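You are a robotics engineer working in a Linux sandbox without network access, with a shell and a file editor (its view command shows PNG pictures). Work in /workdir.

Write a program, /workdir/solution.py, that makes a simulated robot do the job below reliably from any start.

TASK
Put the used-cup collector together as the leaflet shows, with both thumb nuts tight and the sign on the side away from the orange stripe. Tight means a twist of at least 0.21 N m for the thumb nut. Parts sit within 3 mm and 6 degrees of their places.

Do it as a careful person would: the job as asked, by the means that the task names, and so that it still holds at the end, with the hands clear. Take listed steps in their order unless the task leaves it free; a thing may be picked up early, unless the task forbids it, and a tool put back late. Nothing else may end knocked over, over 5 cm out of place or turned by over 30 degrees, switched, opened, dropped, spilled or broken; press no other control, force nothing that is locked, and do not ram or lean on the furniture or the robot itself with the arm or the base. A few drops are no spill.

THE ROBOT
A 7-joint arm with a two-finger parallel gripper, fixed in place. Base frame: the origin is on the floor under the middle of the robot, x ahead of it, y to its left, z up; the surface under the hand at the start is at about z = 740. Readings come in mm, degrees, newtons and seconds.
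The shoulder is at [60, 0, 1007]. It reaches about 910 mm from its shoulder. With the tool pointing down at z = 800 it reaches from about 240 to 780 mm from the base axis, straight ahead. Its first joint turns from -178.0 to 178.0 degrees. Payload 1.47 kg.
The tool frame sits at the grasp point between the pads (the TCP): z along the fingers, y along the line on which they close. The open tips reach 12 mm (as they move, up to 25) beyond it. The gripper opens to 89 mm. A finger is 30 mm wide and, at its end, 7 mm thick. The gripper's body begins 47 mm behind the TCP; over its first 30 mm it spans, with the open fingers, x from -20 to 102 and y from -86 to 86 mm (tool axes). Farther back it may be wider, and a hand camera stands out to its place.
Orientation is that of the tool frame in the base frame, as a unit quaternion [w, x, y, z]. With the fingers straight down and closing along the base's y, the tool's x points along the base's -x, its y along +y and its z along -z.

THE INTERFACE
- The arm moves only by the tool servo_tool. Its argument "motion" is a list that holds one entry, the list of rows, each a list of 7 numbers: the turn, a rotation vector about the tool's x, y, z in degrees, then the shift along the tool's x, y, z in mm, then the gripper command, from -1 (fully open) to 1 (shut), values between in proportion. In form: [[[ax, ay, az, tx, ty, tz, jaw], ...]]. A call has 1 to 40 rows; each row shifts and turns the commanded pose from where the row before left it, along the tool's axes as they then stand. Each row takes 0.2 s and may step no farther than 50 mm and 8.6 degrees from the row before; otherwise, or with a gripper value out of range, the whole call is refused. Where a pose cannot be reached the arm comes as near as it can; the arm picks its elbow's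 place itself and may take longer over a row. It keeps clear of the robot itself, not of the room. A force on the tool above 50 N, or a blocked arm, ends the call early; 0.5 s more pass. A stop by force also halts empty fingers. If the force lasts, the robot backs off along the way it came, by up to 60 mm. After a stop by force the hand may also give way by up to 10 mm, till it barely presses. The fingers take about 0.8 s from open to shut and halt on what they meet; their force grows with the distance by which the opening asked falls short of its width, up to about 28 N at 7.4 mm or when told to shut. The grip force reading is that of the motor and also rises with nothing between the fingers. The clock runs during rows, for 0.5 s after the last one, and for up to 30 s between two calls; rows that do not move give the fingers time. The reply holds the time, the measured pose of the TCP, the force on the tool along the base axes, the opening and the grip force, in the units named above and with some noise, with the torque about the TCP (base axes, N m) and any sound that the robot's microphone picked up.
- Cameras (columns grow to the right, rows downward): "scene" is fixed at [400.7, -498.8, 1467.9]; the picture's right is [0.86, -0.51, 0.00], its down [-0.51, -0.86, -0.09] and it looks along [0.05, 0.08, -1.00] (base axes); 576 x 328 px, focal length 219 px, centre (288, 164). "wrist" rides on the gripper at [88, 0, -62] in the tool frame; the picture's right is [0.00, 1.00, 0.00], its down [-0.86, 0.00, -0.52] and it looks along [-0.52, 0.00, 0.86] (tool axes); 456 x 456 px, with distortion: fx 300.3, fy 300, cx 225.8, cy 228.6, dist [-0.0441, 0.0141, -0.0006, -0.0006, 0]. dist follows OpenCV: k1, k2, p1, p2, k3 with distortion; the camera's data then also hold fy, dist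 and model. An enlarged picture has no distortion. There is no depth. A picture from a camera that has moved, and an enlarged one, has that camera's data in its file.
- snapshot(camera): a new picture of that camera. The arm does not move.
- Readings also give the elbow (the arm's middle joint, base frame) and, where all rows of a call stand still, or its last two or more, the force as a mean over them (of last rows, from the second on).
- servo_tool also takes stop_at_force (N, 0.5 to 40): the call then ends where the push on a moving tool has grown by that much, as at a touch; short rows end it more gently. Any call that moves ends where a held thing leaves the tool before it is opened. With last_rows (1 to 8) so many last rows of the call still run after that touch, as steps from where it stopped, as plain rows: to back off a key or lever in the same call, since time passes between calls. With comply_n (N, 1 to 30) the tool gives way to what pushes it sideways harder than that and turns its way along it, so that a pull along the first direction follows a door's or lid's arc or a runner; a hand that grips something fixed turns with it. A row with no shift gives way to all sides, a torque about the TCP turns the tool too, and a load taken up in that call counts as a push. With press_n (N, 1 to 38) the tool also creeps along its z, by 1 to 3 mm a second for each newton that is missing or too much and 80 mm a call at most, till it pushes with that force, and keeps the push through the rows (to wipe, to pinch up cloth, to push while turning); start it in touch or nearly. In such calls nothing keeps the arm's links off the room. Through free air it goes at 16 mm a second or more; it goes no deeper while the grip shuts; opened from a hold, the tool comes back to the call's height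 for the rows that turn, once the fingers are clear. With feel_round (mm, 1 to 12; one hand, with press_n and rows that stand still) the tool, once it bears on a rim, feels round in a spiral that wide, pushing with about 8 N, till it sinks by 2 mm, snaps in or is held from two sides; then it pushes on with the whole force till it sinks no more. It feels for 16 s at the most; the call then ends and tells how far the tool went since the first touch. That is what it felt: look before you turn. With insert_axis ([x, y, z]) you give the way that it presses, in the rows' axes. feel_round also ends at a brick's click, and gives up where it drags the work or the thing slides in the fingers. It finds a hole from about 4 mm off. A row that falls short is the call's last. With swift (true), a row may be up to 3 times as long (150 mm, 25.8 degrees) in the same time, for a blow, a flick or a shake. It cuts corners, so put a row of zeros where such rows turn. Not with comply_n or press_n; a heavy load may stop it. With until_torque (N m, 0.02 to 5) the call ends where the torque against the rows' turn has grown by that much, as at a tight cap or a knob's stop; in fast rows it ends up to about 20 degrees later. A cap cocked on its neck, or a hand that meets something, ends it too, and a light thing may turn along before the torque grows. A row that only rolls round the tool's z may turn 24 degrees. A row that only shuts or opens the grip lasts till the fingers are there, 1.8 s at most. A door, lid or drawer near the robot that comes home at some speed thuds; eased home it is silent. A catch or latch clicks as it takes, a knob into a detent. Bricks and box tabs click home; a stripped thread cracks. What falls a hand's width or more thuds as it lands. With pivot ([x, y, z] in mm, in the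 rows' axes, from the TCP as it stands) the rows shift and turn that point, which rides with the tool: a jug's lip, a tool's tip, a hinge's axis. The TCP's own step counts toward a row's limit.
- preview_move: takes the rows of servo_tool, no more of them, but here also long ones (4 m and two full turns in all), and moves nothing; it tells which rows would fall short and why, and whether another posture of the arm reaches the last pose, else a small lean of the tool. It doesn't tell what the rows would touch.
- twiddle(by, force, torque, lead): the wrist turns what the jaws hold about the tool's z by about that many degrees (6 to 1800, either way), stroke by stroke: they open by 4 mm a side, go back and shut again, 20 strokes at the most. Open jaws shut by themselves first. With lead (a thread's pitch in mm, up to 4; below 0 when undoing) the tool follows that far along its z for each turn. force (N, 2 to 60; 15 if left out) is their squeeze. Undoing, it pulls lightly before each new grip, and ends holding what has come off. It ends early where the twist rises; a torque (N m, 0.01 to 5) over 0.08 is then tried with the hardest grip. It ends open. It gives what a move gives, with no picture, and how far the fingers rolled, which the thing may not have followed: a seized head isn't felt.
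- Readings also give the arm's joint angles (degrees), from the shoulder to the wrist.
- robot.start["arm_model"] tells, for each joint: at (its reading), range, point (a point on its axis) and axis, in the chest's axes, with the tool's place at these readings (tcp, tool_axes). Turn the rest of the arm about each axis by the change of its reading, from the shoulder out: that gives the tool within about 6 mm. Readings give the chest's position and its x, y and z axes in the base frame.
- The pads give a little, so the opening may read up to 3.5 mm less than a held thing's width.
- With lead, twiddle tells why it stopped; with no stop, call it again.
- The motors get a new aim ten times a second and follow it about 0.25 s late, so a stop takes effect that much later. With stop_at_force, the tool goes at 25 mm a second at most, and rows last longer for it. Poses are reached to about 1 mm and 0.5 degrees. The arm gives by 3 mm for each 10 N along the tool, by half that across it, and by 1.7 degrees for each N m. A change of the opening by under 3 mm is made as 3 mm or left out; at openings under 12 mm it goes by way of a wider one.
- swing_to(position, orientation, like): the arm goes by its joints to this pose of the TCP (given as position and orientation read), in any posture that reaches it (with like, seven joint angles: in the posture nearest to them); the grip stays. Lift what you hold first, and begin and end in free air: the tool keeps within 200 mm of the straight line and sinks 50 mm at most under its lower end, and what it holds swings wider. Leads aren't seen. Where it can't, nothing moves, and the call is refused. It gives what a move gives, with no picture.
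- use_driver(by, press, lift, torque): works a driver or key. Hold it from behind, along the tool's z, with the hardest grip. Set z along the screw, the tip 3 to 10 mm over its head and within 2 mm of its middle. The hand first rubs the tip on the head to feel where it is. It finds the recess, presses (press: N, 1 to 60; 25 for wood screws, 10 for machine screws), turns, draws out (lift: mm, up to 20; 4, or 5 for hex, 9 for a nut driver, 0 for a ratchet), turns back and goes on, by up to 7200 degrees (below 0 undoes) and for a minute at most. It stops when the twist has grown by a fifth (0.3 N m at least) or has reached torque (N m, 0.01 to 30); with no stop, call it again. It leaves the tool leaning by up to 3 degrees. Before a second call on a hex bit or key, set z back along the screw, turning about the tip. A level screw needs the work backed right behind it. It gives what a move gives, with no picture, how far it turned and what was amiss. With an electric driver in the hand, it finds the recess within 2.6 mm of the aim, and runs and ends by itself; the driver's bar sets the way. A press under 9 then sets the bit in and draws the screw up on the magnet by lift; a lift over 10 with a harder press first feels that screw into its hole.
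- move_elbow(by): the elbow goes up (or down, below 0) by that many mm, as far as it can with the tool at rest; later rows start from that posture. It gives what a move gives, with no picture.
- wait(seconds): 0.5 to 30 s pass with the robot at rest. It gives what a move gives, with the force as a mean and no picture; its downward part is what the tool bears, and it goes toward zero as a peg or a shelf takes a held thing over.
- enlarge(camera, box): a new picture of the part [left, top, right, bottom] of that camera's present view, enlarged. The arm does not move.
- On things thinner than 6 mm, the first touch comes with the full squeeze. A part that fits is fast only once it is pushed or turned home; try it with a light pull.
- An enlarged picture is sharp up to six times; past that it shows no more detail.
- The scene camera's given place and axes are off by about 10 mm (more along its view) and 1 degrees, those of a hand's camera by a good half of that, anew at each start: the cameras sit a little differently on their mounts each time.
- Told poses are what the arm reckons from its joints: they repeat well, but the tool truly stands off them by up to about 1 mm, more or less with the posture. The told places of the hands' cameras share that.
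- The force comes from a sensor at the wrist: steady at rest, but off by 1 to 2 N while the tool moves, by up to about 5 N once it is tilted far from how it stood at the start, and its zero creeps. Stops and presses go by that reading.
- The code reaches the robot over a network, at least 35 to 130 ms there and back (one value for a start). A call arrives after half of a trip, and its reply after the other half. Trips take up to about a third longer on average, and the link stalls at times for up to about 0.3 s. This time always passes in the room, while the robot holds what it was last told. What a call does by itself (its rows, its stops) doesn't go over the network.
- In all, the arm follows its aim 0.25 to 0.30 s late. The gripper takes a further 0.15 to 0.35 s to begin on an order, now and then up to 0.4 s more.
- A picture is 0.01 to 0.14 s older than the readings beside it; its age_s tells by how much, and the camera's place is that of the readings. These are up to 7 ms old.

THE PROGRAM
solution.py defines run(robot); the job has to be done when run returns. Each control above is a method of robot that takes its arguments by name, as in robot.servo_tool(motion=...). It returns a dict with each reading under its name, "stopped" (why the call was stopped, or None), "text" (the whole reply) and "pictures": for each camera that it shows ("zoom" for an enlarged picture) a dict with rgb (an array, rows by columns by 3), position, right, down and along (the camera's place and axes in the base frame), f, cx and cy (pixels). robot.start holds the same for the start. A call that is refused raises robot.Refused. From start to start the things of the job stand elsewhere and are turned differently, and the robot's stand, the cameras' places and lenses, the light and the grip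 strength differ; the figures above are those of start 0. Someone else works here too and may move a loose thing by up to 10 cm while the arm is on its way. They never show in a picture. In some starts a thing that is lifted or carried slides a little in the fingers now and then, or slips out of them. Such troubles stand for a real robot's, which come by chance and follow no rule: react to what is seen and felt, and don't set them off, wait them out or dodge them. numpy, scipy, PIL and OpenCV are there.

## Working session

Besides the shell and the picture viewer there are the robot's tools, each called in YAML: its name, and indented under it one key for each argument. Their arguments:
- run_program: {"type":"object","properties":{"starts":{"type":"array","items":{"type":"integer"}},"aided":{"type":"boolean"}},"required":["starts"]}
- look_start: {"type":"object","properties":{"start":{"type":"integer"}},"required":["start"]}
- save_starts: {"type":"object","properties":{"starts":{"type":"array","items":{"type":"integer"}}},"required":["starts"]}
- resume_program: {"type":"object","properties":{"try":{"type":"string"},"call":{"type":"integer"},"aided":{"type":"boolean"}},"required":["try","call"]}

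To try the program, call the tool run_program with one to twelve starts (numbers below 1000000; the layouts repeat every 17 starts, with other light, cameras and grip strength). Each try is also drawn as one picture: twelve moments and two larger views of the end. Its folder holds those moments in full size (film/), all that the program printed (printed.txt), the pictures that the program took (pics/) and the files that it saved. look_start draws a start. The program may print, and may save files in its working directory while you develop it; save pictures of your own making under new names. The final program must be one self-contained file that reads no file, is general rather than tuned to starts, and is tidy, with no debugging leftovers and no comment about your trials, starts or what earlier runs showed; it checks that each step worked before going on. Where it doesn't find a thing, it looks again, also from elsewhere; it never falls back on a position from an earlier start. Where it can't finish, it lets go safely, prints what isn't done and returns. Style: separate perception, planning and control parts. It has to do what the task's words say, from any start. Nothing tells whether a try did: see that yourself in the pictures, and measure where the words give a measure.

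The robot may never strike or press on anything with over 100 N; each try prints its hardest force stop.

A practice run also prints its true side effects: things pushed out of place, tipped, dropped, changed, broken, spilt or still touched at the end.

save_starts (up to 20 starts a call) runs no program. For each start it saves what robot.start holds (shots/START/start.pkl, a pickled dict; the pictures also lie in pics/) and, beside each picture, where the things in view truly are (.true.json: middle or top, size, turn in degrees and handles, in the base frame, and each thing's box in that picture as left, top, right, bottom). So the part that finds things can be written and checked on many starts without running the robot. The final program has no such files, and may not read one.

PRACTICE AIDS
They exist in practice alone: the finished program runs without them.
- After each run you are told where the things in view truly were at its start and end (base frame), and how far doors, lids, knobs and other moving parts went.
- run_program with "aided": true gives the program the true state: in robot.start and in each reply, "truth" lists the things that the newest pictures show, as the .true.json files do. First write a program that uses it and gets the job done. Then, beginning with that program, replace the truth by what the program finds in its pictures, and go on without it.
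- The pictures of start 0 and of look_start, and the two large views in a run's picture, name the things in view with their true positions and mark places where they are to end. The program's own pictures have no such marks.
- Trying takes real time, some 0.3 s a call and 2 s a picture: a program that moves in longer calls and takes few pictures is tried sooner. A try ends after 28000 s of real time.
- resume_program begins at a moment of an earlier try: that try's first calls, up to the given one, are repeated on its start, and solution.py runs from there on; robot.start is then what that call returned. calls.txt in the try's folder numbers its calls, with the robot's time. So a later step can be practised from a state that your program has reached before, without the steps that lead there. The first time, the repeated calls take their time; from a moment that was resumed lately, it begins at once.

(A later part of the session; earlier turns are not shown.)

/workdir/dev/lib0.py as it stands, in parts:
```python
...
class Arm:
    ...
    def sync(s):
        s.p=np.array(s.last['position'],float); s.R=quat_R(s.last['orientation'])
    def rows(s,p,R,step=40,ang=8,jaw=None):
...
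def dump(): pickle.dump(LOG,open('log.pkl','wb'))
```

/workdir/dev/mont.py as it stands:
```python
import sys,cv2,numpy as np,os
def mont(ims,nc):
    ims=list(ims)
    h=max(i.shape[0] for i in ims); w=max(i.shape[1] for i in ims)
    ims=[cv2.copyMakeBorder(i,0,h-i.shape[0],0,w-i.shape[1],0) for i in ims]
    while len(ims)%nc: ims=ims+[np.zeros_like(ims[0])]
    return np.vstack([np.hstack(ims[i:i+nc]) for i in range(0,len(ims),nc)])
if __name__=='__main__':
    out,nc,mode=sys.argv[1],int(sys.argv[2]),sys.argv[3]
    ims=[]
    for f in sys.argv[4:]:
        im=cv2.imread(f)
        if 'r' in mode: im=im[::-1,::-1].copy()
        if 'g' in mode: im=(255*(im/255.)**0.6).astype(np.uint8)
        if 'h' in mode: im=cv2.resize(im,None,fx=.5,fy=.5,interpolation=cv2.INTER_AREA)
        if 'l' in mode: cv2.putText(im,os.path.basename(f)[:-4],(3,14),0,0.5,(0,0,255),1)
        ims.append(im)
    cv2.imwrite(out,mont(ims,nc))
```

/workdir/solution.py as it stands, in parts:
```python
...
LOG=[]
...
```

View /workdir/dev/m1.png

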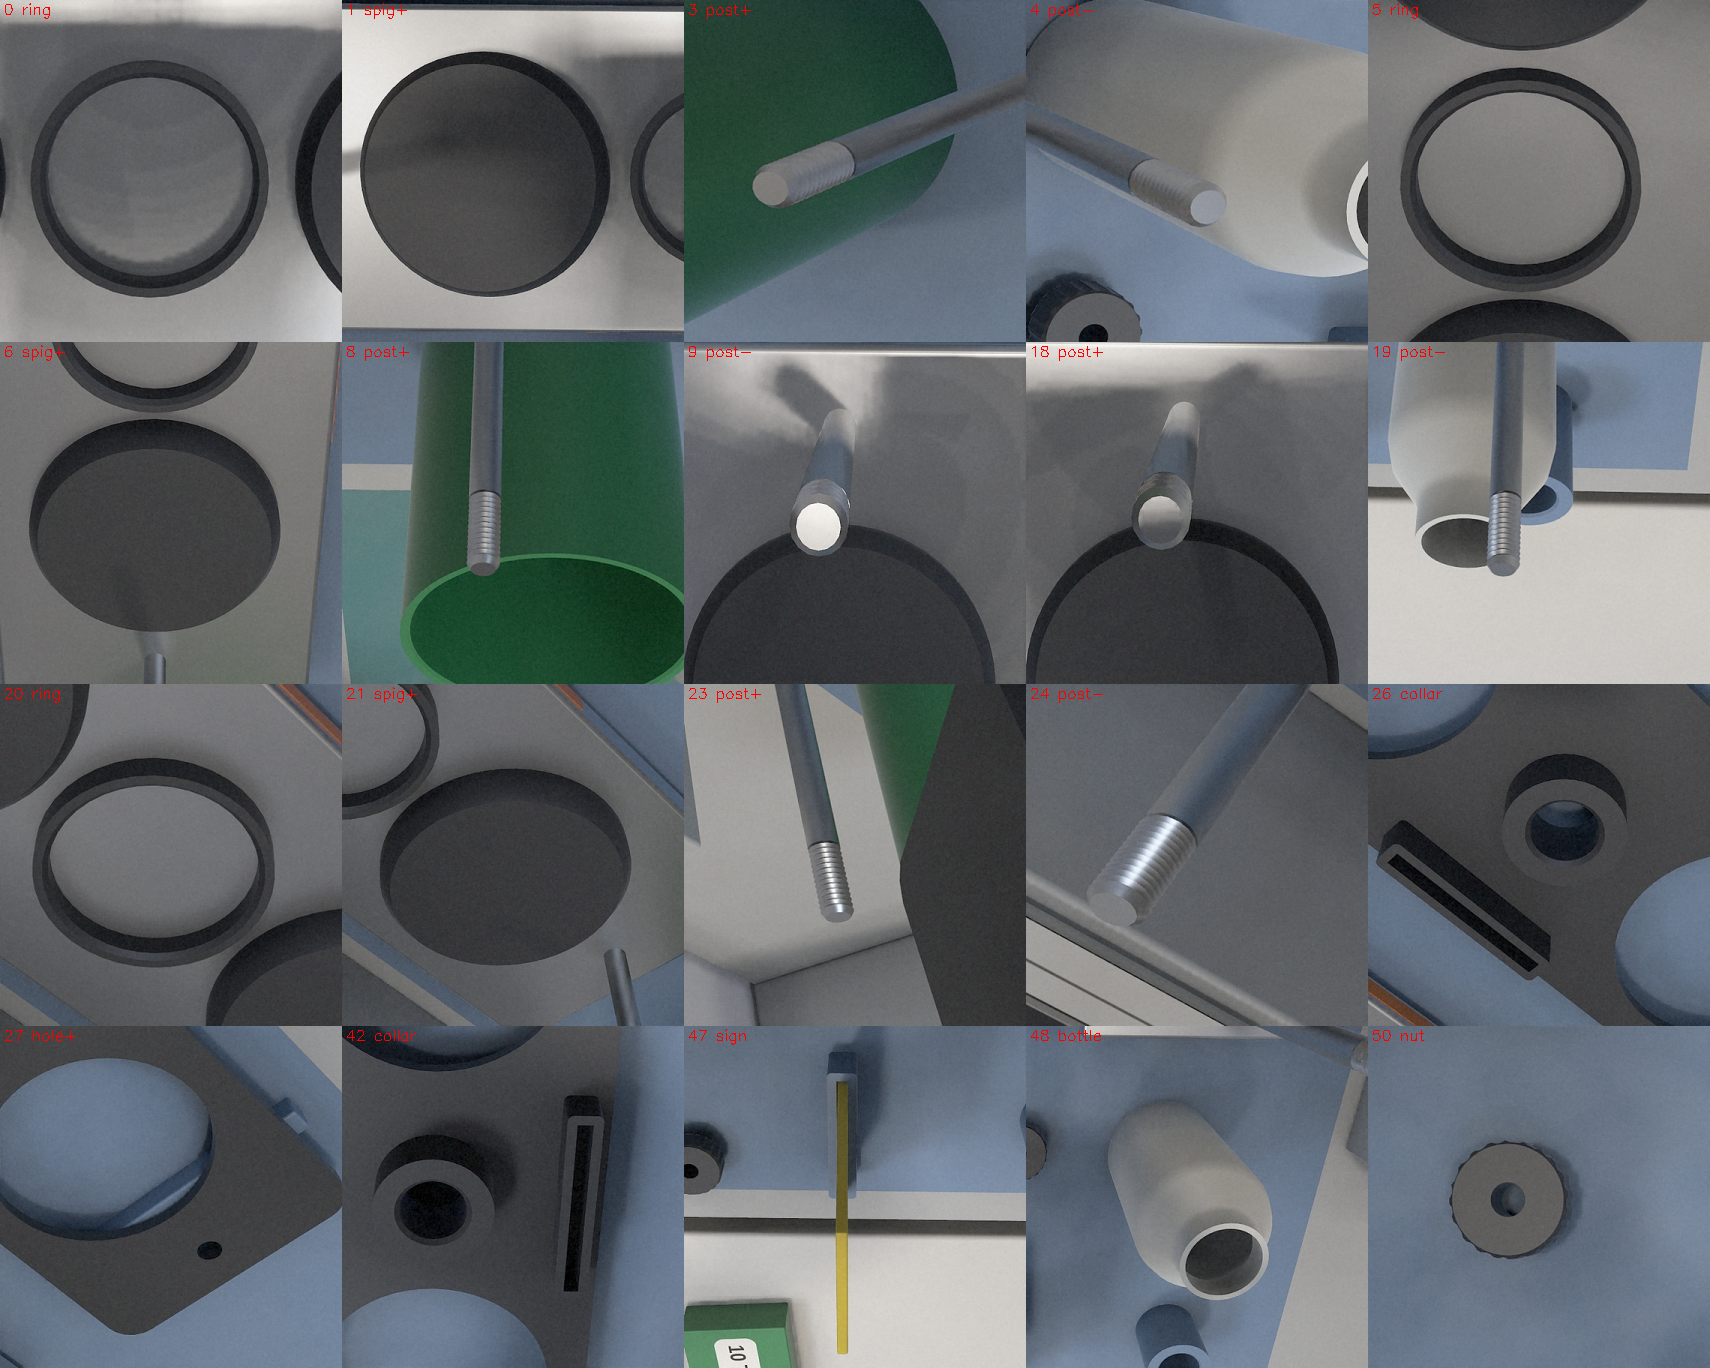

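```bash
mkdir -p /workdir/dev/src; cd /workdir/dev/src; cat > a_geometry.py <<'E'
"""Assembles the used-cup collector as its leaflet shows.

Lengths are in mm and angles in degrees. A pose is a 4 x 4 matrix.

  geometry    small helpers for poses
  parts       what the parts look like and where they belong
  perception  finds and measures parts in the hand camera's pictures
  planning    arm postures, free paths and grasps
  control     moves the arm and the gripper
  the job     the leaflet's steps, each one checked
"""
import itertools

import cv2
import numpy as np
from scipy import ndimage
from scipy.spatial.transform import Rotation


# ============================================================================
# Geometry
# ============================================================================

X, Y, Z = np.eye(3)


def unit(v):
    v = np.asarray(v, float)
    return v / np.maximum(np.linalg.norm(v, axis=-1, keepdims=True), 1e-12)


def turn(axis, angle):
    return Rotation.from_rotvec(unit(axis) * angle, degrees=True).as_matrix()


def turn_vector(rotation):
    return Rotation.from_matrix(rotation).as_rotvec(degrees=True)


def turn_between(a, b):
    """The smallest rotation that takes direction a to direction b."""
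    axis = np.cross(a, b)
    return turn(axis if np.linalg.norm(axis) > 1e-9 else np.cross(a, [.6, .8, 0]), angle_between(a, b))


def angle_between(a, b):
    return np.degrees(np.arccos(np.clip(unit(a) @ unit(b), -1, 1)))


def heading(v):
    return np.degrees(np.arctan2(v[1], v[0]))


def wrap(angle):
    return (angle + 180) % 360 - 180


def pose(position=(0, 0, 0), rotation=np.eye(3)):
    matrix = np.eye(4)
    matrix[:3, :3], matrix[:3, 3] = rotation, position
    return matrix


def twist(values):
    """The pose made of a shift and a rotation vector, six numbers in all."""
    return pose(values[:3], Rotation.from_rotvec(values[3:], degrees=True).as_matrix())


def twist_of(matrix):
    return np.r_[matrix[:3, 3], turn_vector(matrix[:3, :3])]


def inverse(matrix):
    return pose(-matrix[:3, :3].T @ matrix[:3, 3], matrix[:3, :3].T)


def apply(matrix, points):
    return np.asarray(points, float) @ matrix[:3, :3].T + matrix[:3, 3]


def shifted(matrix, shift):
    return pose(matrix[:3, 3] + shift, matrix[:3, :3])


E
cat > b_shapes.py <<'E'
# ============================================================================
# Parts
# ============================================================================

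def _line(a, b, spacing):
    count = int(np.clip(np.linalg.norm(b - a) / spacing, 1, 120))
    steps = (np.arange(count)[:, None] + .5) / count
    return a + steps * (b - a), np.tile(unit(b - a), (count, 1))


class Lathe:
    """A body turned about an upright axis, from its closed (radius, height) profile."""
    CELL = .1

    def __init__(self, profile, at=(0, 0), smooth=()):
        self.profile, self.at, self.smooth = np.array(profile, float), np.r_[at, 0.], smooth
        self.low = self.profile.min(0) - 1
        cells = np.round((self.profile - self.low) / self.CELL).astype(np.int32)
        cells[self.profile[:, 0] == 0, 0] = 0
        self.section = np.zeros(cells.max(0)[::-1] + 10, np.uint8)
        cv2.fillPoly(self.section, [cells], 1)
        self.section = cv2.erode(self.section, np.ones((5, 5), np.uint8)) > 0

    def contains(self, points):
        p = points - self.at
        column = (np.hypot(p[..., 0], p[..., 1]) - self.low[0]) / self.CELL
        row = (p[..., 2] - self.low[1]) / self.CELL
        rows, columns = self.section.shape
        return self.section[np.clip(row, 0, rows - 1).astype(int), np.clip(column, 0, columns - 1).astype(int)]

    def edges(self, eye, spacing):
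        """Its sharp rims, and its flanks as they are outlined from the eye."""
        eye = eye - self.at
        for i, (r, z) in enumerate(self.profile):
            if r > 0 and i not in self.smooth:
                a = np.linspace(0, 2 * np.pi, int(np.clip(2 * np.pi * r / spacing, 10, 200)), endpoint=False)
                yield (self.at + np.c_[r * np.cos(a), r * np.sin(a), np.full(len(a), z)],
                       np.c_[-np.sin(a), np.cos(a), 0 * a])
            r2, z2 = self.profile[(i + 1) % len(self.profile)]
            if r > 0 and z2 > z + 1.5:
                cosine = (r + (eye[2] - z) * (r2 - r) / (z2 - z)) / max(np.hypot(*eye[:2]), 1e-6)
                for side in (-1, 1) if abs(cosine) < .95 else ():
                    a = np.arctan2(eye[1], eye[0]) + side * np.arccos(cosine)
                    out = np.array([np.cos(a), np.sin(a), 0])
                    yield _line(self.at + r * out + z * Z, self.at + r2 * out + z2 * Z, spacing)


class Block:
    """A box whose upright corners may be rounded."""

    def __init__(self, size, heights, at=(0, 0), corner=0.):
        self.half = np.r_[size, heights[1] - heights[0]] / 2
        self.middle, self.corner = np.r_[at, np.mean(heights)], corner

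    def contains(self, points, margin=.2):
        out = np.abs(points - self.middle) - (self.half - margin)
        rounded = np.hypot(*np.moveaxis(np.maximum(out[..., :2] + self.corner, 0), -1, 0))
        return (rounded <= self.corner) & (out[..., 2] < 0)

    def edges(self, eye, spacing):
        for along in range(2 if self.corner else 3):
            reach = np.eye(3)[along] * (self.half[along] - self.corner)
            for signs in itertools.product((-1, 1), repeat=2):
                middle = self.middle + np.insert(signs, along, 0) * self.half
                yield _line(middle - reach, middle + reach, spacing)


class Hole:
    """A piece that is cut out of the others."""

    def __init__(self, piece):
        self.piece, self.edges = piece, piece.edges

    def contains(self, points):
        return np.any([self.piece.contains(points + shift) for shift in .5 * np.r_[np.eye(3), -np.eye(3)]], 0)


class Shape:
    """Pieces joined to one rigid body."""

    def __init__(self, *pieces):
        self.pieces = pieces

    def contains(self, points):
        inside = np.zeros(points.shape[:-1], bool)
        for piece in self.pieces:
            if isinstance(piece, Hole):
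                inside[inside] = ~piece.contains(points[inside])
            else:
                inside |= piece.contains(points)
        return inside

    def edges(self, eye, spacing):
        lines = [line for piece in self.pieces for line in piece.edges(eye, spacing)]
        return np.vstack([points for points, _ in lines]), np.vstack([ways for _, ways in lines])

    def hides(self, points, eye, depth=150):
        steps = np.r_[np.arange(.6, 12, .8), np.arange(12, depth, 2.)]
        return self.contains(points[:, None] + unit(eye - points)[:, None] * steps[:, None]).any(1)


def disc(radius, low, high, at=(0, 0)):
    return Lathe([(0, low), (radius, low), (radius, high), (0, high)], at)


E
cat > ../geo.py <<'E'
import sys,pickle
exec(open('/workdir/dev/src/a_geometry.py').read()); exec(open('/workdir/dev/src/b_shapes.py').read())
from mont import mont
np.set_printoptions(suppress=True,precision=2,linewidth=200)
class V:
    def __init__(s,pic):
        s.rgb=pic['rgb']; s.im=cv2.GaussianBlur(s.rgb.astype(np.float32),(0,0),.8)
        s.told=pose(pic['position'],Rotation.from_matrix(np.c_[pic['right'],pic['down'],pic['along']]).as_matrix())
        s.f=pic['f']; s.c=np.array([pic['cx'],pic['cy']])
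    def proj(s,cam,P,fs=1):
        q=apply(inverse(cam),P); return q[:,:2]/q[:,2:]*s.f*fs+s.c-.5*OFF
OFF=0
def measure(v,uv,n,w):
    s=np.arange(-w-1,w+1.01,.5); t=np.c_[-n[:,1],n[:,0]]
    pr=0
    for k in (-2,0,2):
        g=(uv[:,None]+n[:,None]*s[:,None]+k*t[:,None]).astype(np.float32)
        pr=pr+cv2.remap(v.im,g[...,0],g[...,1],cv2.INTER_CUBIC,borderMode=cv2.BORDER_REPLICATE)/3
    g=np.linalg.norm(pr[:,2:]-pr[:,:-2],axis=2); s=s[1:-1]
    pk=(g[:,1:-1]>=g[:,2:])&(g[:,1:-1]>g[:,:-2])
    sc=np.where(pk,np.minimum(g[:,1:-1],12)*np.exp(-.5*(s[1:-1]/(w*.7))**2)+.01*g[:,1:-1],0); i=sc.argmax(1)+1; r=np.arange(len(g))
    a,b,c=g[r,i-1],g[r,i],g[r,i+1]; d=s[i]+.5*.5*(a-c)/np.minimum(a-2*b+c,-1e-6)
    return d,np.where(sc.max(1)>0,np.clip((b-2)/6,0,1),0)
def solve(views,build,x,free,widths,pervw=.4,verbose=True,prior={}):
    """x: dict of params, build(x)-> list of (shape,pose,viewidx list)"""
    names=list(free); nv=len(views)
    for i in range(nv):
        for a in 'xy': x.setdefault(f'v{i}{a}',0.)
    def cam(x,i):
        return views[i].told@twist(np.array([x[k] for k in('mx','my','mz','ma','mb','mc')]))@pose([x[f'v{i}x'],x[f'v{i}y'],0])
    for w in widths:
        items=build(x); alt={k:(build({**x,k:x[k]+1e-3}) if k[0]!='m' and k!='fs' else items) for k in names}
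        N=len(names)+2*nv; H=np.zeros((N,N)); b=np.zeros(N); st=[]; dbg={}
        for j,(sh,T,idx) in enumerate(items):
            for i in idx:
                v=views[i]; C=cam(x,i); eye=apply(inverse(T),C[:3,3]); sp=np.linalg.norm(eye)/v.f*5
                P,D=sh.edges(eye,sp); uv=v.proj(C,apply(T,P),x['fs'])
                ok=(uv>6).all(1)&(uv<450).all(1); ok[ok]=~sh.hides(P[ok],eye)
                if ok.sum()<5: continue
                t=unit(v.proj(C,apply(T,P+.1*D),x['fs'])-uv)[ok]; n=np.c_[t[:,1],-t[:,0]]; uv=uv[ok]
                d,wt=measure(v,uv,n,w); J=np.zeros((len(d),N))
                for kk,k in enumerate(names+[f'v{i}x',f'v{i}y']):
                    x2={**x,k:x[k]+1e-3}; s2,T2,_=alt.get(k,items)[j]; C2=cam(x2,i)
                    P2=s2.edges(apply(inverse(T2),C2[:3,3]),sp)[0] if k in alt and alt[k] is not items else P
                    if len(P2)!=len(P): P2=P
                    J[:,kk if kk<len(names) else len(names)+2*i+kk-len(names)]=((v.proj(C2,apply(T2,P2[ok]),x2['fs'])-uv)*n).sum(1)/1e-3
                wt=wt/(1+(d/(w*.35))**2)**1.5
                H+=(J*wt[:,None]).T@J; b+=(J*wt[:,None]).T@d; st.append((wt*d*d).sum()/max(wt.sum(),1e-6)); dbg.setdefault(i,[]).append((uv,n,d,wt))
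        for i in range(nv):
            for a in range(2):
                k=len(names)+2*i+a; H[k,k]+=10/pervw**2; b[k]-=10*x[f'v{i}'+'xy'[a]]/pervw**2
        for k,(m,sg) in prior.items():
            if k in names: kk=names.index(k); H[kk,kk]+=10/sg**2; b[kk]-=10*(x[k]-m)/sg**2
        dx=np.linalg.solve(H+np.eye(N)*.5,b)
        for kk,k in enumerate(names): x[k]+=dx[kk]
        for i in range(nv):
            for a in range(2): x[f'v{i}'+'xy'[a]]+=dx[len(names)+2*i+a]
    sd=np.sqrt(np.diag(np.linalg.inv(H+np.eye(N)*1e-3))*10)
    if verbose: print('rms',np.sqrt(np.mean(st)).round(2),' '.join(f"{k}={x[k]:.2f}({sd[i]:.2f})" if k!='fs' else f"fs={x[k]:.4f}" for i,k in enumerate(names)),'| view shifts',np.std([x[f'v{i}{a}'] for i in dbg for a in 'xy']).round(2))
    return dbg
def draw(views,dbg,idx,nc,sc=1):
    ims=[]
    for i in idx:
        im=(255*(views[i].rgb[...,::-1]/255.)**.7).astype(np.uint8).copy()
        for uv,n,d,wt in dbg.get(i,[]):
            for p,w in zip(uv,wt): cv2.circle(im,tuple(np.round(p*16).astype(int).tolist()),14,(0,255,0) if w>.3 else (0,0,255),-1,cv2.LINE_AA,4)
        ims.append(cv2.resize(im,None,fx=sc,fy=sc,interpolation=cv2.INTER_AREA))
    cv2.imwrite('/workdir/dev/m1.png',mont(ims,nc))
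E
cd ..; cat > g1.py <<'E'
from geo import *
L=pickle.load(open('base6.pkl','rb'))[:9]; L2=pickle.load(open('parts6.pkl','rb'))
views=[V(e['pic']) for e in L]+[V(e['pic']) for e in L2[:25]]
x=dict(mx=0,my=0,mz=0,ma=0,mb=0,mc=0,fs=1,bx=560,by=50,bz=740,byaw=0,t=12,sy=80,sr=42,sh=8,sc=1.5,sv=3,ro=31,ri=28,rh=8,rc=2,rv=3,py=148,W=115,Lb=330,ph=167)
def build(x,idx=None):
    t=x['t']
    sp=[Lathe([(0,t),(x['sr'],t),(x['sr'],t+x['sh']-x['sv']),(x['sr']-x['sc'],t+x['sh']),(0,t+x['sh'])],(0,s*x['sy'])) for s in(-1,1)]
    ring=Lathe([(x['ri'],t),(x['ro'],t),(x['ro'],t+x['rh']),(x['ri']+x['rc'],t+x['rh']),(x['ri'],t+x['rh']-x['rv'])])
    posts=[Lathe([(0,t),(4,t),(4,x['ph']-1.5),(3,x['ph']),(0,x['ph'])],(0,s*x['py'])) for s in(-1,1)]
    return [(Shape(Block((x['W'],x['Lb']),(0,t)),*sp,ring,*posts),pose([x['bx'],x['by'],x['bz']],turn(Z,x['byaw'])),IDX)]
IDX=range(9)
M=['mx','my','mz','ma','mb','mc']
d=solve(views,build,x,M+['bx','by','bz','byaw'],[14,14,10,10,8,8,6,6,4,4,3,3])
d=solve(views,build,x,M+['bx','by','bz','byaw','sy','sr','sh','ro','ri','rh','py','W','Lb','t','ph'],[4,4,3,3,2,2,2])
draw(views,d,[0,1,4,6],4)
pickle.dump(x,open('x1.pkl','wb'))
E
time python3 g1.py
```

```text
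rms 0.71 mx=4.86(0.88) my=0.92(0.73) mz=3.69(0.64) ma=0.45(0.09) mb=0.14(0.13) mc=0.56(0.31) bx=561.18(0.17) by=50.57(0.18) bz=740.72(0.67) byaw=-1.31(0.32) | view shifts 0.14
rms 0.37 mx=6.32(0.81) my=-2.19(0.73) mz=-0.45(7.91) ma=0.05(0.09) mb=-0.01(0.12) mc=-0.68(0.26) bx=561.11(0.17) by=50.57(0.18) bz=734.66(1.88) byaw=-0.08(0.27) sy=82.81(1.72) sr=42.96(0.89) sh=8.99(0.70) ro=32.46(0.69) ri=28.26(0.62) rh=8.47(0.69) py=150.02(3.10) W=115.11(2.40) Lb=333.04(6.91) t=17.11(1.52) ph=173.50(3.86) | view shifts 0.11
real	0m6.353s
user	0m11.365s
sys	0m0.518s
```

View /workdir/dev/m1.png

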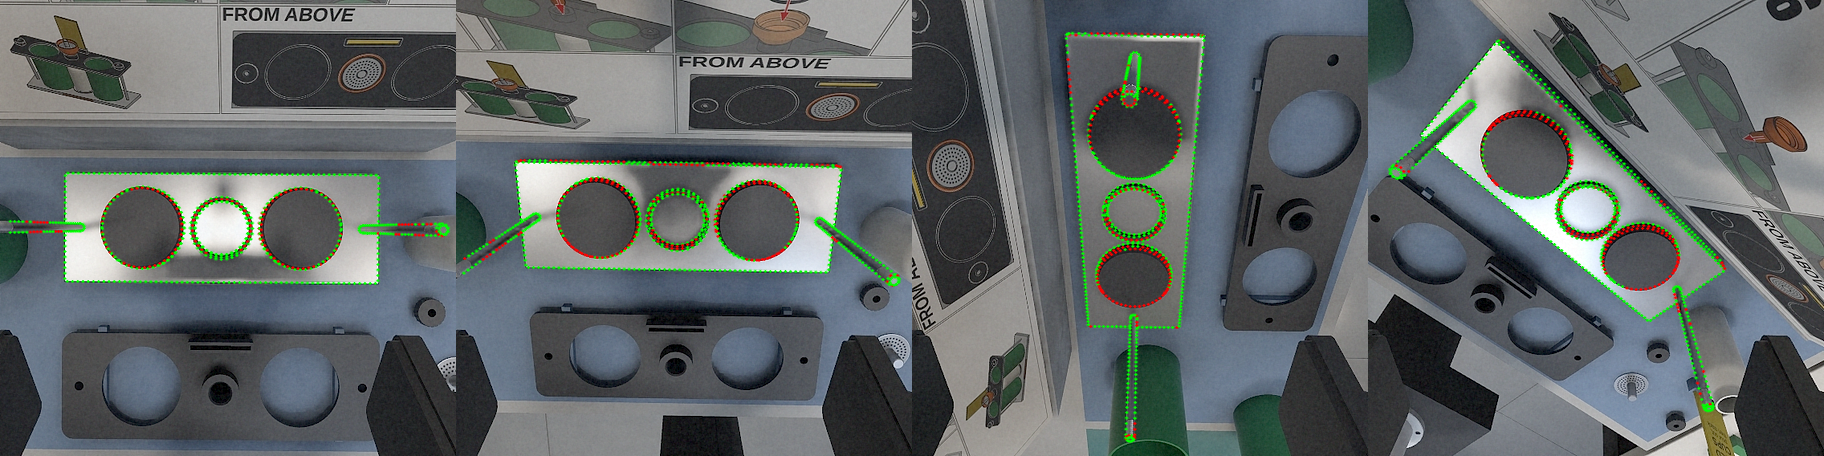

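```bash
cd /workdir/dev; cat > g2.py <<'E'
from geo import *
L=pickle.load(open('base6.pkl','rb'))[:9]; L2=pickle.load(open('parts6.pkl','rb'))
views=[V(e['pic']) for e in L]+[V(e['pic']) for e in L2]
x=pickle.load(open('x1.pkl','rb'))
x.update(mz=3,bz=740,t=12,sy=82,sr=42.5,sh=9,ro=32,ri=28,rh=8.5,py=148.5,W=114,Lb=330,ph=167,px=396,pyy=50.5,pz=750,pyaw=0,pt=6,PW=110,hr=40.5,hy=82,kr=4.7,ky=148.5,cr=18,ci=10,cc=1.5,ch=22,slx=46,slw=11,sll=68,siw=5,sil=61,slh=20,pr=4,pc=1)
def base(x):
    t=x['t']
    sp=[Lathe([(0,t),(x['sr'],t),(x['sr'],t+x['sh']-x['sv']),(x['sr']-x['sc'],t+x['sh']),(0,t+x['sh'])],(0,s*x['sy'])) for s in(-1,1)]
    ring=Lathe([(x['ri'],t),(x['ro'],t),(x['ro'],t+x['rh']),(x['ri']+x['rc'],t+x['rh']),(x['ri'],t+x['rh']-x['rv'])])
    posts=[Lathe([(0,t),(x['pr'],t),(x['pr'],x['ph']-1.2),(x['pr']-x['pc'],x['ph']),(0,x['ph'])],(0,s*x['py'])) for s in(-1,1)]
    return (Shape(Block((x['W'],x['Lb']),(0,t)),*sp,ring,*posts),pose([x['bx'],x['by'],x['bz']],turn(Z,x['byaw'])),IDX)
def plate(x):
    t=x['pt']
    return (Shape(Block((x['PW'],330),(0,t),corner=12),Lathe([(0,t),(x['cr'],t),(x['cr'],x['ch']),(0,x['ch'])]),Block((x['slw'],x['sll']),(t,x['slh']),(x['slx'],0),2),
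      *[Hole(disc(x['hr'],0,t,(0,s*x['hy']))) for s in(-1,1)],*[Hole(disc(x['kr'],0,t,(0,s*x['ky']))) for s in(-1,1)],
      Hole(Lathe([(0,0),(x['ci'],0),(x['ci'],x['ch']-2),(x['ci']+x['cc'],x['ch']),(0,x['ch'])])),Hole(Block((x['siw'],x['sil']),(t,x['slh']),(x['slx'],0)))),pose([x['px'],x['pyy'],x['pz']],turn(Z,x['pyaw'])),IDP)
def build(x): return [base(x),plate(x)]
M=['mx','my','mz','ma','mb','mc']
IDX=range(9); IDP=range(9)
d=solve(views,build,x,M+['bx','by','byaw','px','pyy','pyaw','t','PW','hr','hy','ky','W','sy'],[5,4,3,3,2,2])
IDX=list(range(34)); IDP=list(range(9))+list(range(34,54))
d=solve(views,build,x,M+['bx','by','byaw','px','pyy','pyaw','t'],[8,6,5])
F='bx by byaw px pyy pyaw t PW hr hy ky W sy sr sh sc sv ro ri rh rc rv py pr pc pt kr cr ci cc ch slx slw sll siw sil slh'.split()
d=solve(views,build,x,M+F,[6,5,4,3,3,2.5,2.5])
d=solve(views,build,x,M+F+['fs','ph','pz'],[2.5,2.5])
draw(views,d,[14,15,17,33,35,36,51,53],4)
pickle.dump(x,open('x2.pkl','wb'))
E
time python3 g2.py
```

```text
rms 0.37 mx=6.23(0.56) my=-2.59(0.44) mz=3.26(0.30) ma=-0.05(0.05) mb=-0.01(0.08) mc=-0.71(0.17) bx=561.11(0.17) by=50.58(0.17) byaw=-0.05(0.18) px=395.18(0.22) pyy=50.70(0.57) pyaw=-0.05(0.19) t=13.26(0.32) PW=110.78(0.29) hr=41.66(0.13) hy=82.52(0.19) ky=148.05(0.43) W=113.78(0.24) sy=82.65(0.15) | view shifts 0.16
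rms 0.87 mx=5.91(0.18) my=-2.58(0.13) mz=4.29(0.08) ma=-0.01(0.02) mb=0.03(0.03) mc=-0.79(0.04) bx=561.17(0.07) by=50.52(0.07) byaw=0.01(0.05) px=395.91(0.08) pyy=50.45(0.10) pyaw=0.03(0.05) t=13.38(0.11) | view shifts 0.29
rms 0.32 mx=5.83(0.17) my=-1.57(0.15) mz=6.74(0.14) ma=0.16(0.02) mb=0.03(0.03) mc=-0.79(0.04) bx=561.11(0.07) by=50.47(0.07) byaw=0.05(0.05) px=396.44(0.08) pyy=50.36(0.09) pyaw=0.02(0.05) t=13.38(0.18) PW=110.08(0.07) hr=41.44(0.02) hy=82.00(0.03) ky=147.01(0.09) W=112.42(0.10) sy=81.90(0.05) sr=42.33(0.03) sh=6.96(0.13) sc=0.01(0.04) sv=0.10(0.15) ro=31.93(0.03) ri=27.89(0.03) rh=7.95(0.07) rc=1.50(0.03) rv=1.52(0.08) py=146.74(0.11) pr=3.99(0.01) pc=1.01(0.04) pt=5.08(0.09) kr=4.68(0.05) cr=18.99(0.04) ci=10.49(0.05) cc=1.56(0.07) ch=21.16(0.16) slx=45.00(0.05) slw=10.84(0.06) sll=66.84(0.25) siw=4.71(0.07) sil=60.74(0.25) slh=19.22(0.16) | view shifts 0.26
rms 0.31 mx=5.75(0.18) my=-1.98(0.19) mz=7.30(0.44) ma=0.12(0.02) mb=0.04(0.03) mc=-0.82(0.05) bx=561.14(0.07) by=50.46(0.07) byaw=0.08(0.05) px=396.48(0.08) pyy=50.26(0.11) pyaw=0.04(0.05) t=12.94(0.26) PW=110.04(0.07) hr=41.42(0.02) hy=81.99(0.03) ky=146.99(0.09) W=112.42(0.10) sy=81.90(0.05) sr=42.32(0.03) sh=6.78(0.13) sc=-0.04(0.04) sv=-0.10(0.14) ro=31.93(0.03) ri=27.88(0.03) rh=7.94(0.07) rc=1.50(0.03) rv=1.52(0.08) py=146.79(0.12) pr=3.99(0.01) pc=1.02(0.04) pt=4.94(0.10) kr=4.68(0.05) cr=18.99(0.04) ci=10.49(0.05) cc=1.56(0.07) ch=20.98(0.16) slx=44.98(0.05) slw=10.84(0.06) sll=66.81(0.25) siw=4.71(0.07) sil=60.72(0.25) slh=19.04(0.17) fs=0.9996 ph=166.01(0.28) pz=749.88(0.30) | view shifts 0.22
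real	1m1.434s
user	1m58.509s
sys	0m1.533s
```

View /workdir/dev/m1.png

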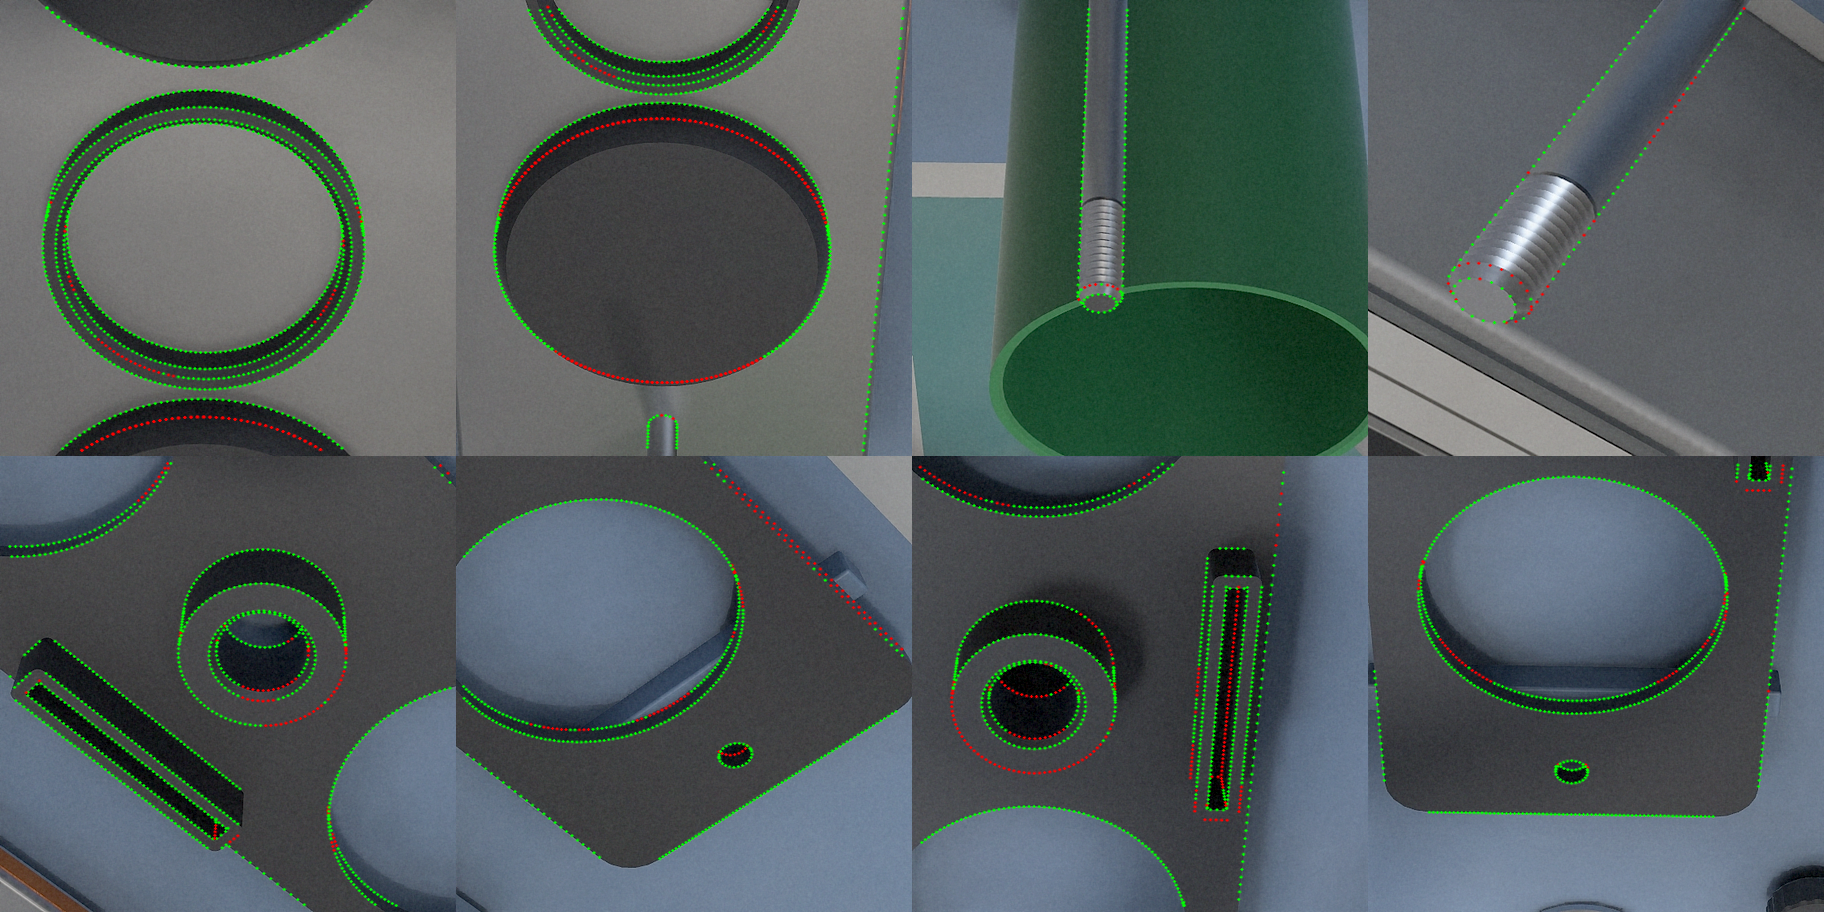

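```bash
cd /workdir/dev; cat > g3.py <<'E'
exec(open('g2.py').read().split("M=['mx'")[0])
x=pickle.load(open('x2.pkl','rb'))
x.update(sh=13,sv=6,sc=3,mz=6.0,t=14)
IDX=list(range(34))
tags=[e['tag'] for e in L+L2]
def idx(t): return [i for i,g in enumerate(tags) if g==t]
B=lambda x:[base(x)]
d=solve(views,B,x,'sh sv sc t W Lb ph'.split(),[8,6,5,4,3,2.5,2.5])
D={}
D.update({15:d[15]})
def run(name,prof,par,pos,ws,show,smooth=(),extra=()):
    x.update(par); x.update(ox=pos[0],oy=pos[1],oz=740)
    B=lambda x:[(Shape(Lathe(prof(x),smooth=smooth)),pose([x['ox'],x['oy'],x['oz']]),idx(name))]
    print(name,end=' ');solve(views,B,x,['ox','oy'],[14,10,8,6],verbose=False)
    d=solve(views,B,x,['ox','oy']+list(par)+list(extra),ws)
    for s in show: D[idx(name)[s]]=d[idx(name)[s]]
run('nut',lambda x:[(x['ni'],0),(x['nr'],0),(x['nr'],x['nh']),(x['ni'],x['nh'])],dict(ni=4,nr=14.3,nh=15),(474,-168.5),[6,5,4,3,3],[0])
run('strainer',lambda x:[(0,0),(x['r'],0),(x['r'],x['h']),(x['k'],x['h']),(x['k'],x['H']-1),(x['k']-x['c'],x['H']),(0,x['H'])],dict(r=24.5,h=2,k=6,H=25,c=1),(400,-199.5),[6,5,4,3,3],[0])
run('bottle',lambda x:[(0,0),(x['r'],0),(x['r'],x['h1']),(x['n'],x['h2']),(x['n'],x['H']),(x['i'],x['H']),(x['i'],50),(0,50)],dict(r=27,h1=94,h2=108,n=15,i=13,H=120),(548,-171.5),[6,5,4,3,3],[0,3],smooth=(2,3,6))
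run('funnel',lambda x:[(x['s']-2,0),(x['s'],0),(x['s'],x['h1']),(x['r'],x['h2']),(x['r'],x['H']),(x['i'],x['H']),(x['i'],x['h3']),(x['j'],x['h3']),(x['j'],x['h4']),(x['s']-2,x['h1']+2)],dict(s=10,h1=36,h2=54,r=29,H=70,i=26,h3=60,j=22,h4=53),(735,-205.5),[8,7,6,5,4,3,3],[0,1])
run('tube',lambda x:[(x['i'],0),(x['r'],0),(x['r'],x['H']),(x['i'],x['H'])],dict(r=46,i=43,H=130),(542,305.5),[5,4,3,3],[0])
run('holder',lambda x:[(x['i'],0),(x['r'],0),(x['r'],x['H']),(x['i']+1,x['H']),(x['i'],x['H']-1)],dict(r=16,i=10.5,H=36),(561,-283),[9,8,6,5,4,3,3],[3])
x.update(ox=467,oy=-284.5,oz=740,tl=0,sw=60,st=4,sH=110,yw=0)
B=lambda x:[(Shape(Block((x['st'],x['sw']),(0,x['sH']))),pose([x['ox'],x['oy'],x['oz']],turn(Z,x['yw'])@turn(Y,x['tl'])),idx('sign'))]
d=solve(views,B,x,'ox oy tl sw st sH yw'.split(),[6,5,4,3,3]); 
for s in(2,4): D[idx('sign')[s]]=d[idx('sign')[s]]
draw(views,D,list(D),4)
E
time python3 g3.py
```

```text
rms 0.35 sh=12.02(0.07) sv=5.13(0.10) sc=3.36(0.02) t=14.03(0.09) W=112.53(0.08) Lb=326.61(0.16) ph=166.75(0.15) | view shifts 0.35
nut rms 0.74 ox=474.62(0.19) oy=-168.70(0.20) ni=4.30(0.07) nr=14.23(0.04) nh=14.73(0.25) | view shifts 0.2
strainer rms 0.74 ox=400.16(0.19) oy=-199.58(0.19) r=24.49(0.03) h=1.87(0.18) k=6.09(0.05) H=24.91(0.21) c=0.81(0.10) | view shifts 0.16
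bottle rms 0.32 ox=548.74(0.20) oy=-171.76(0.20) r=27.08(0.06) h1=92.64(0.63) h2=108.05(0.81) n=15.55(0.06) i=13.47(0.07) H=119.44(0.23) | view shifts 0.13
funnel rms 0.48 ox=734.51(0.34) oy=-205.84(0.25) s=9.97(0.07) h1=36.44(0.49) h2=53.69(0.33) r=29.03(0.05) H=69.77(0.27) i=26.47(0.05) h3=58.76(0.30) j=20.95(0.06) h4=57.34(0.31) | view shifts 0.18
tube rms 0.45 ox=541.83(0.24) oy=305.06(0.27) r=46.05(0.07) i=42.92(0.07) H=129.11(0.29) | view shifts 0.2
holder rms 0.85 ox=561.52(0.21) oy=-283.18(0.20) r=15.94(0.07) i=10.59(0.08) H=36.28(0.32) | view shifts 0.16
rms 0.69 ox=466.78(0.23) oy=-284.71(0.24) tl=0.54(0.10) sw=59.74(0.16) st=4.18(0.14) sH=111.01(0.37) yw=-0.27(0.15) | view shifts 0.18
real	0m10.568s
user	0m18.983s
sys	0m0.801s
```

View /workdir/dev/m1.png

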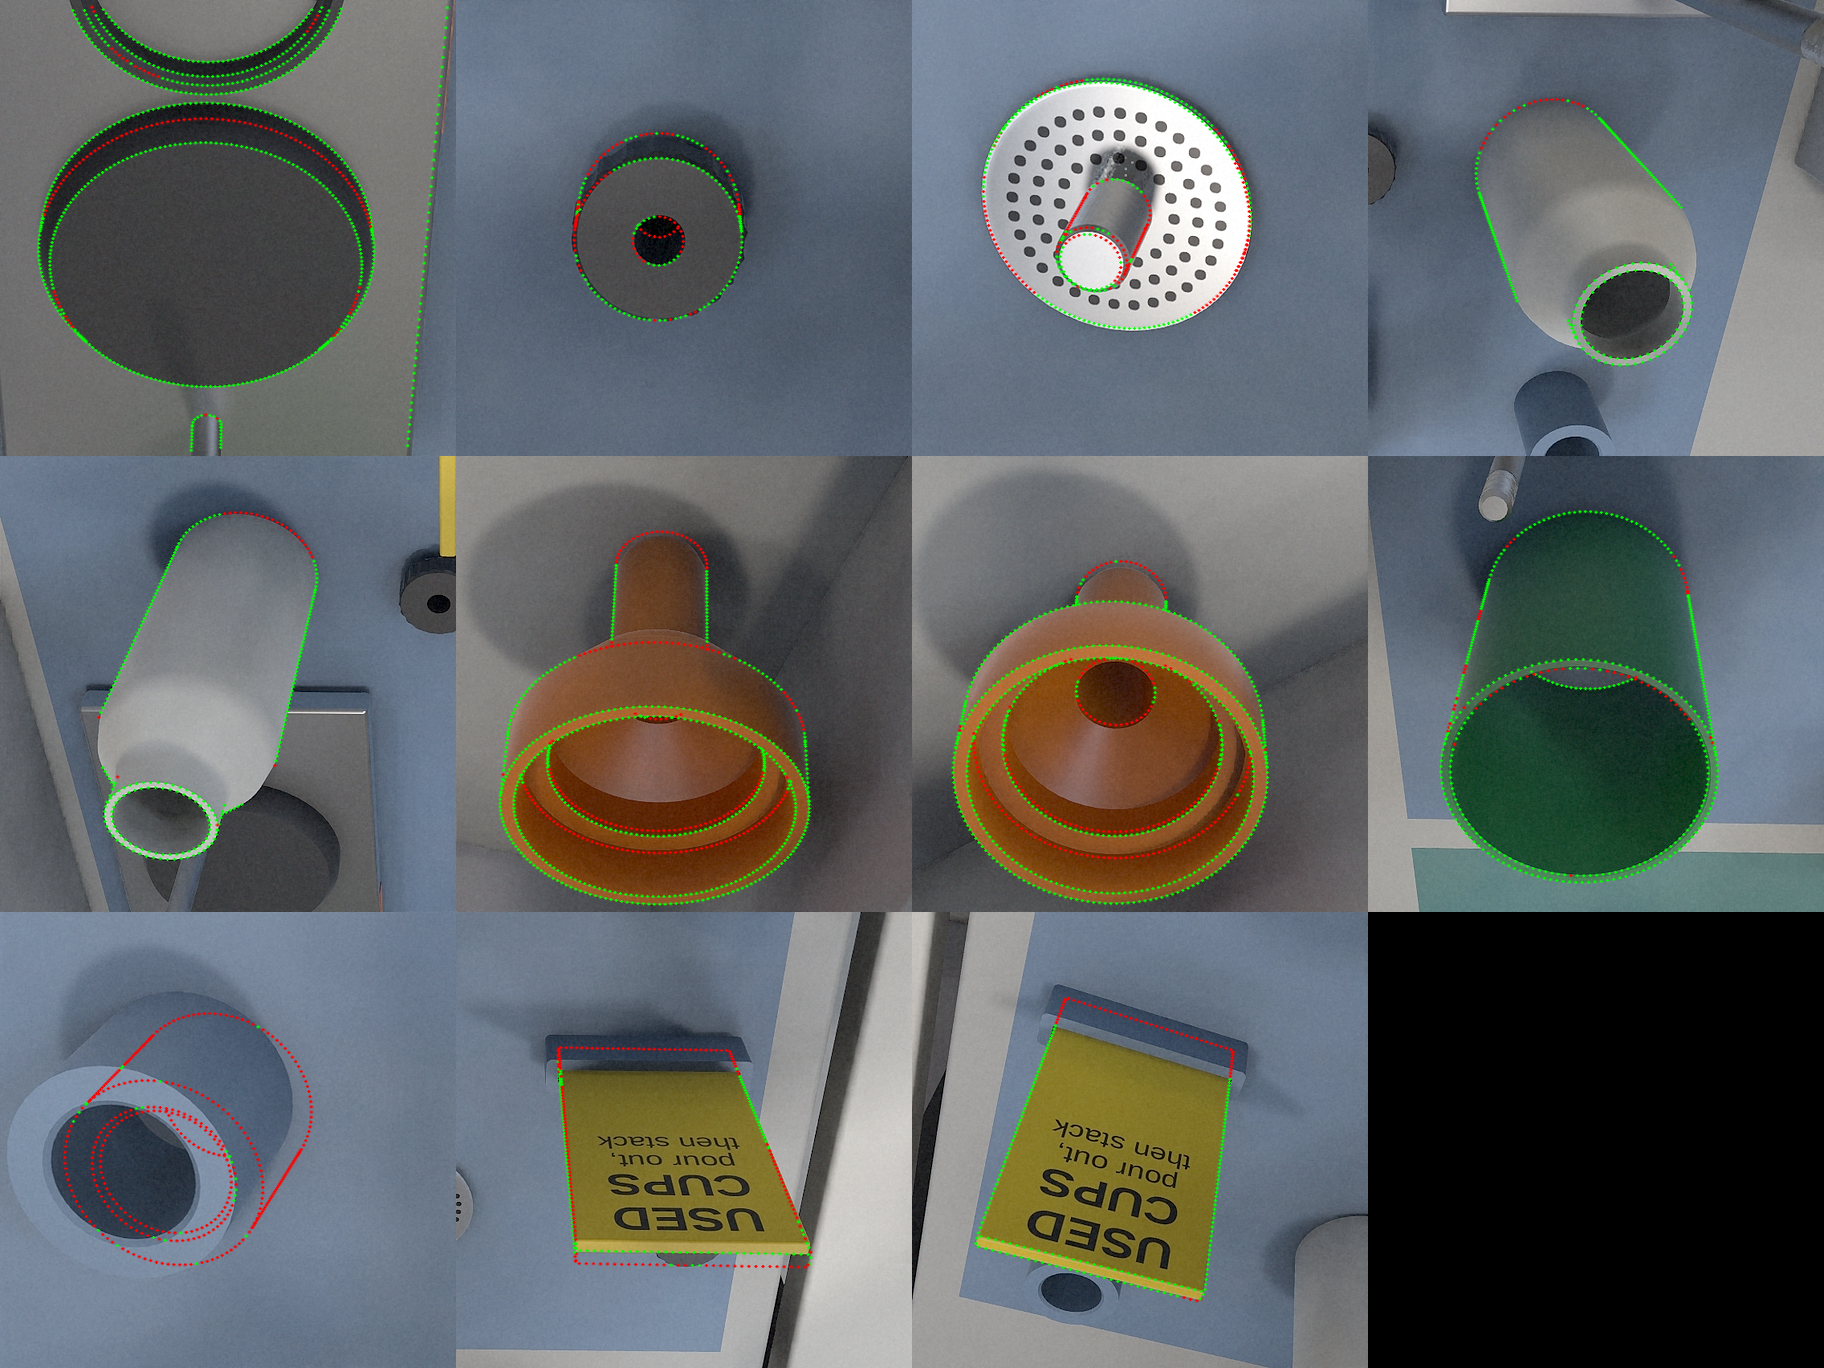

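```bash
cd /workdir/dev/src; cat > e_kinematics.py <<'E'
# ============================================================================
# Planning
# ============================================================================

def hand(position, facing, lean=0.):
    """A tool pose with the fingers down and the camera looking towards `facing`.

    A positive lean swings the fingertips towards the camera's side.
    """
    return pose(position, turn(Z, facing) @ turn(Y, lean) @ np.diag([-1., 1, -1]))


class Kinematics:
    """The arm's postures with the elbow straight up."""
    FREE = [0, 1, 3, 4, 5, 6]

    def __init__(self, start):
        model = start["arm_model"]
        chest = pose(start["chest position"], np.transpose(start["chest axes"]))
        self.rest, self.limits = np.array(model["at"]), np.array(model["range"])
        self.points = apply(chest, model["point"])
        self.axes = unit(np.array(model["axis"]) @ chest[:3, :3].T)
        self.tool = chest @ pose(model["tcp"], Rotation.from_matrix(np.transpose(model["tool_axes"])).as_matrix())
        self.shoulder = self.points[0]

    def forward(self, joints):
        """The tool's pose, and the point and the axis of each joint."""
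        turns = Rotation.from_rotvec(self.axes * (joints - self.rest)[:, None], degrees=True).as_matrix()
        moved, points, axes = np.eye(4), [], []
        for point, axis, rotation in zip(self.points, self.axes, turns):
            points.append(apply(moved, point))
            axes.append(moved[:3, :3] @ axis)
            moved = moved @ pose(point - rotation @ point, rotation)
        return moved @ self.tool, np.array(points), np.array(axes)

    def solve(self, tool):
        """Joint angles for a tool pose, or None where it is out of easy reach."""
        bearing = heading(tool[:3, 3] - 250 * tool[:3, 2] - self.shoulder)
        level = turn_between(tool[:3, 2], -Z) @ tool[:3, 0]
        joints = np.array([bearing, 10, 0, 100, 0, 70, wrap(bearing - heading(level))])
        for _ in range(30):
            reached, points, axes = self.forward(joints)
            miss = np.r_[tool[:3, 3] - reached[:3, 3], 3.5 * turn_vector(tool[:3, :3] @ reached[:3, :3].T)]
            if np.abs(miss).max() < .3:
                joints[6] = wrap(joints[6])
                room = np.minimum(joints - self.limits[:, 0], self.limits[:, 1] - joints)
                return joints if (room > [10, 10, 10, 38, 40, 10, 12]).all() and joints[5] > 12 else None
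            effect = np.c_[np.radians(np.cross(axes, reached[:3, 3] - points)), 3.5 * axes][self.FREE].T
            step = np.linalg.solve(effect.T @ effect + .02 * np.eye(6), effect.T @ miss)
            joints[self.FREE] += step * min(1, 25 / np.abs(step).max())
        return None


E
cat > ../col1.py <<'E'
import pickle
def run(robot):
    np.set_printoptions(suppress=True,precision=1)
    K=Kinematics(robot.start); LOG=[]
    def swing(T):
        q=K.solve(T); x,y,z,w=Rotation.from_matrix(T[:3,:3]).as_quat()
        r=robot.swing_to(position=T[:3,3].tolist(),orientation=[w,x,y,z],like=q.tolist())
        r2=robot.wait(seconds=.5)
        print(q,r['joint angles'],np.array(r['position'])-T[:3,3],np.array(r2['position'])-T[:3,3],r['time_s'],r['stopped'])
        return r2
    p=np.array(robot.start['position'])
    robot.servo_tool(motion=[[[0,0,0,0,0,-(1120-p[2])/4,-1]]*4])
    azs=[-90,-62,-34,-6,22,50]
    if heading(p-K.shoulder)>-20: azs=azs[::-1]
    for az in azs:
        r=swing(hand(K.shoulder*[1,1,0]+turn(Z,az)@[400,0,1110],az+180,31))
        z=robot.enlarge(camera='wrist',box=[0,0,456,456])
        LOG.append(dict(tag='survey',pic=z['pictures']['zoom'],read={k:v for k,v in r.items() if k not in('pictures','text')},truth=z.get('truth')))
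    print(z['text'],{k:v for k,v in z['pictures']['zoom'].items() if k!='rgb'})
    pickle.dump(LOG,open('log.pkl','wb'))
E
cd ..; cat src/a_geometry.py src/e_kinematics.py col1.py > ../solution.py
```

```text
(no output)
```

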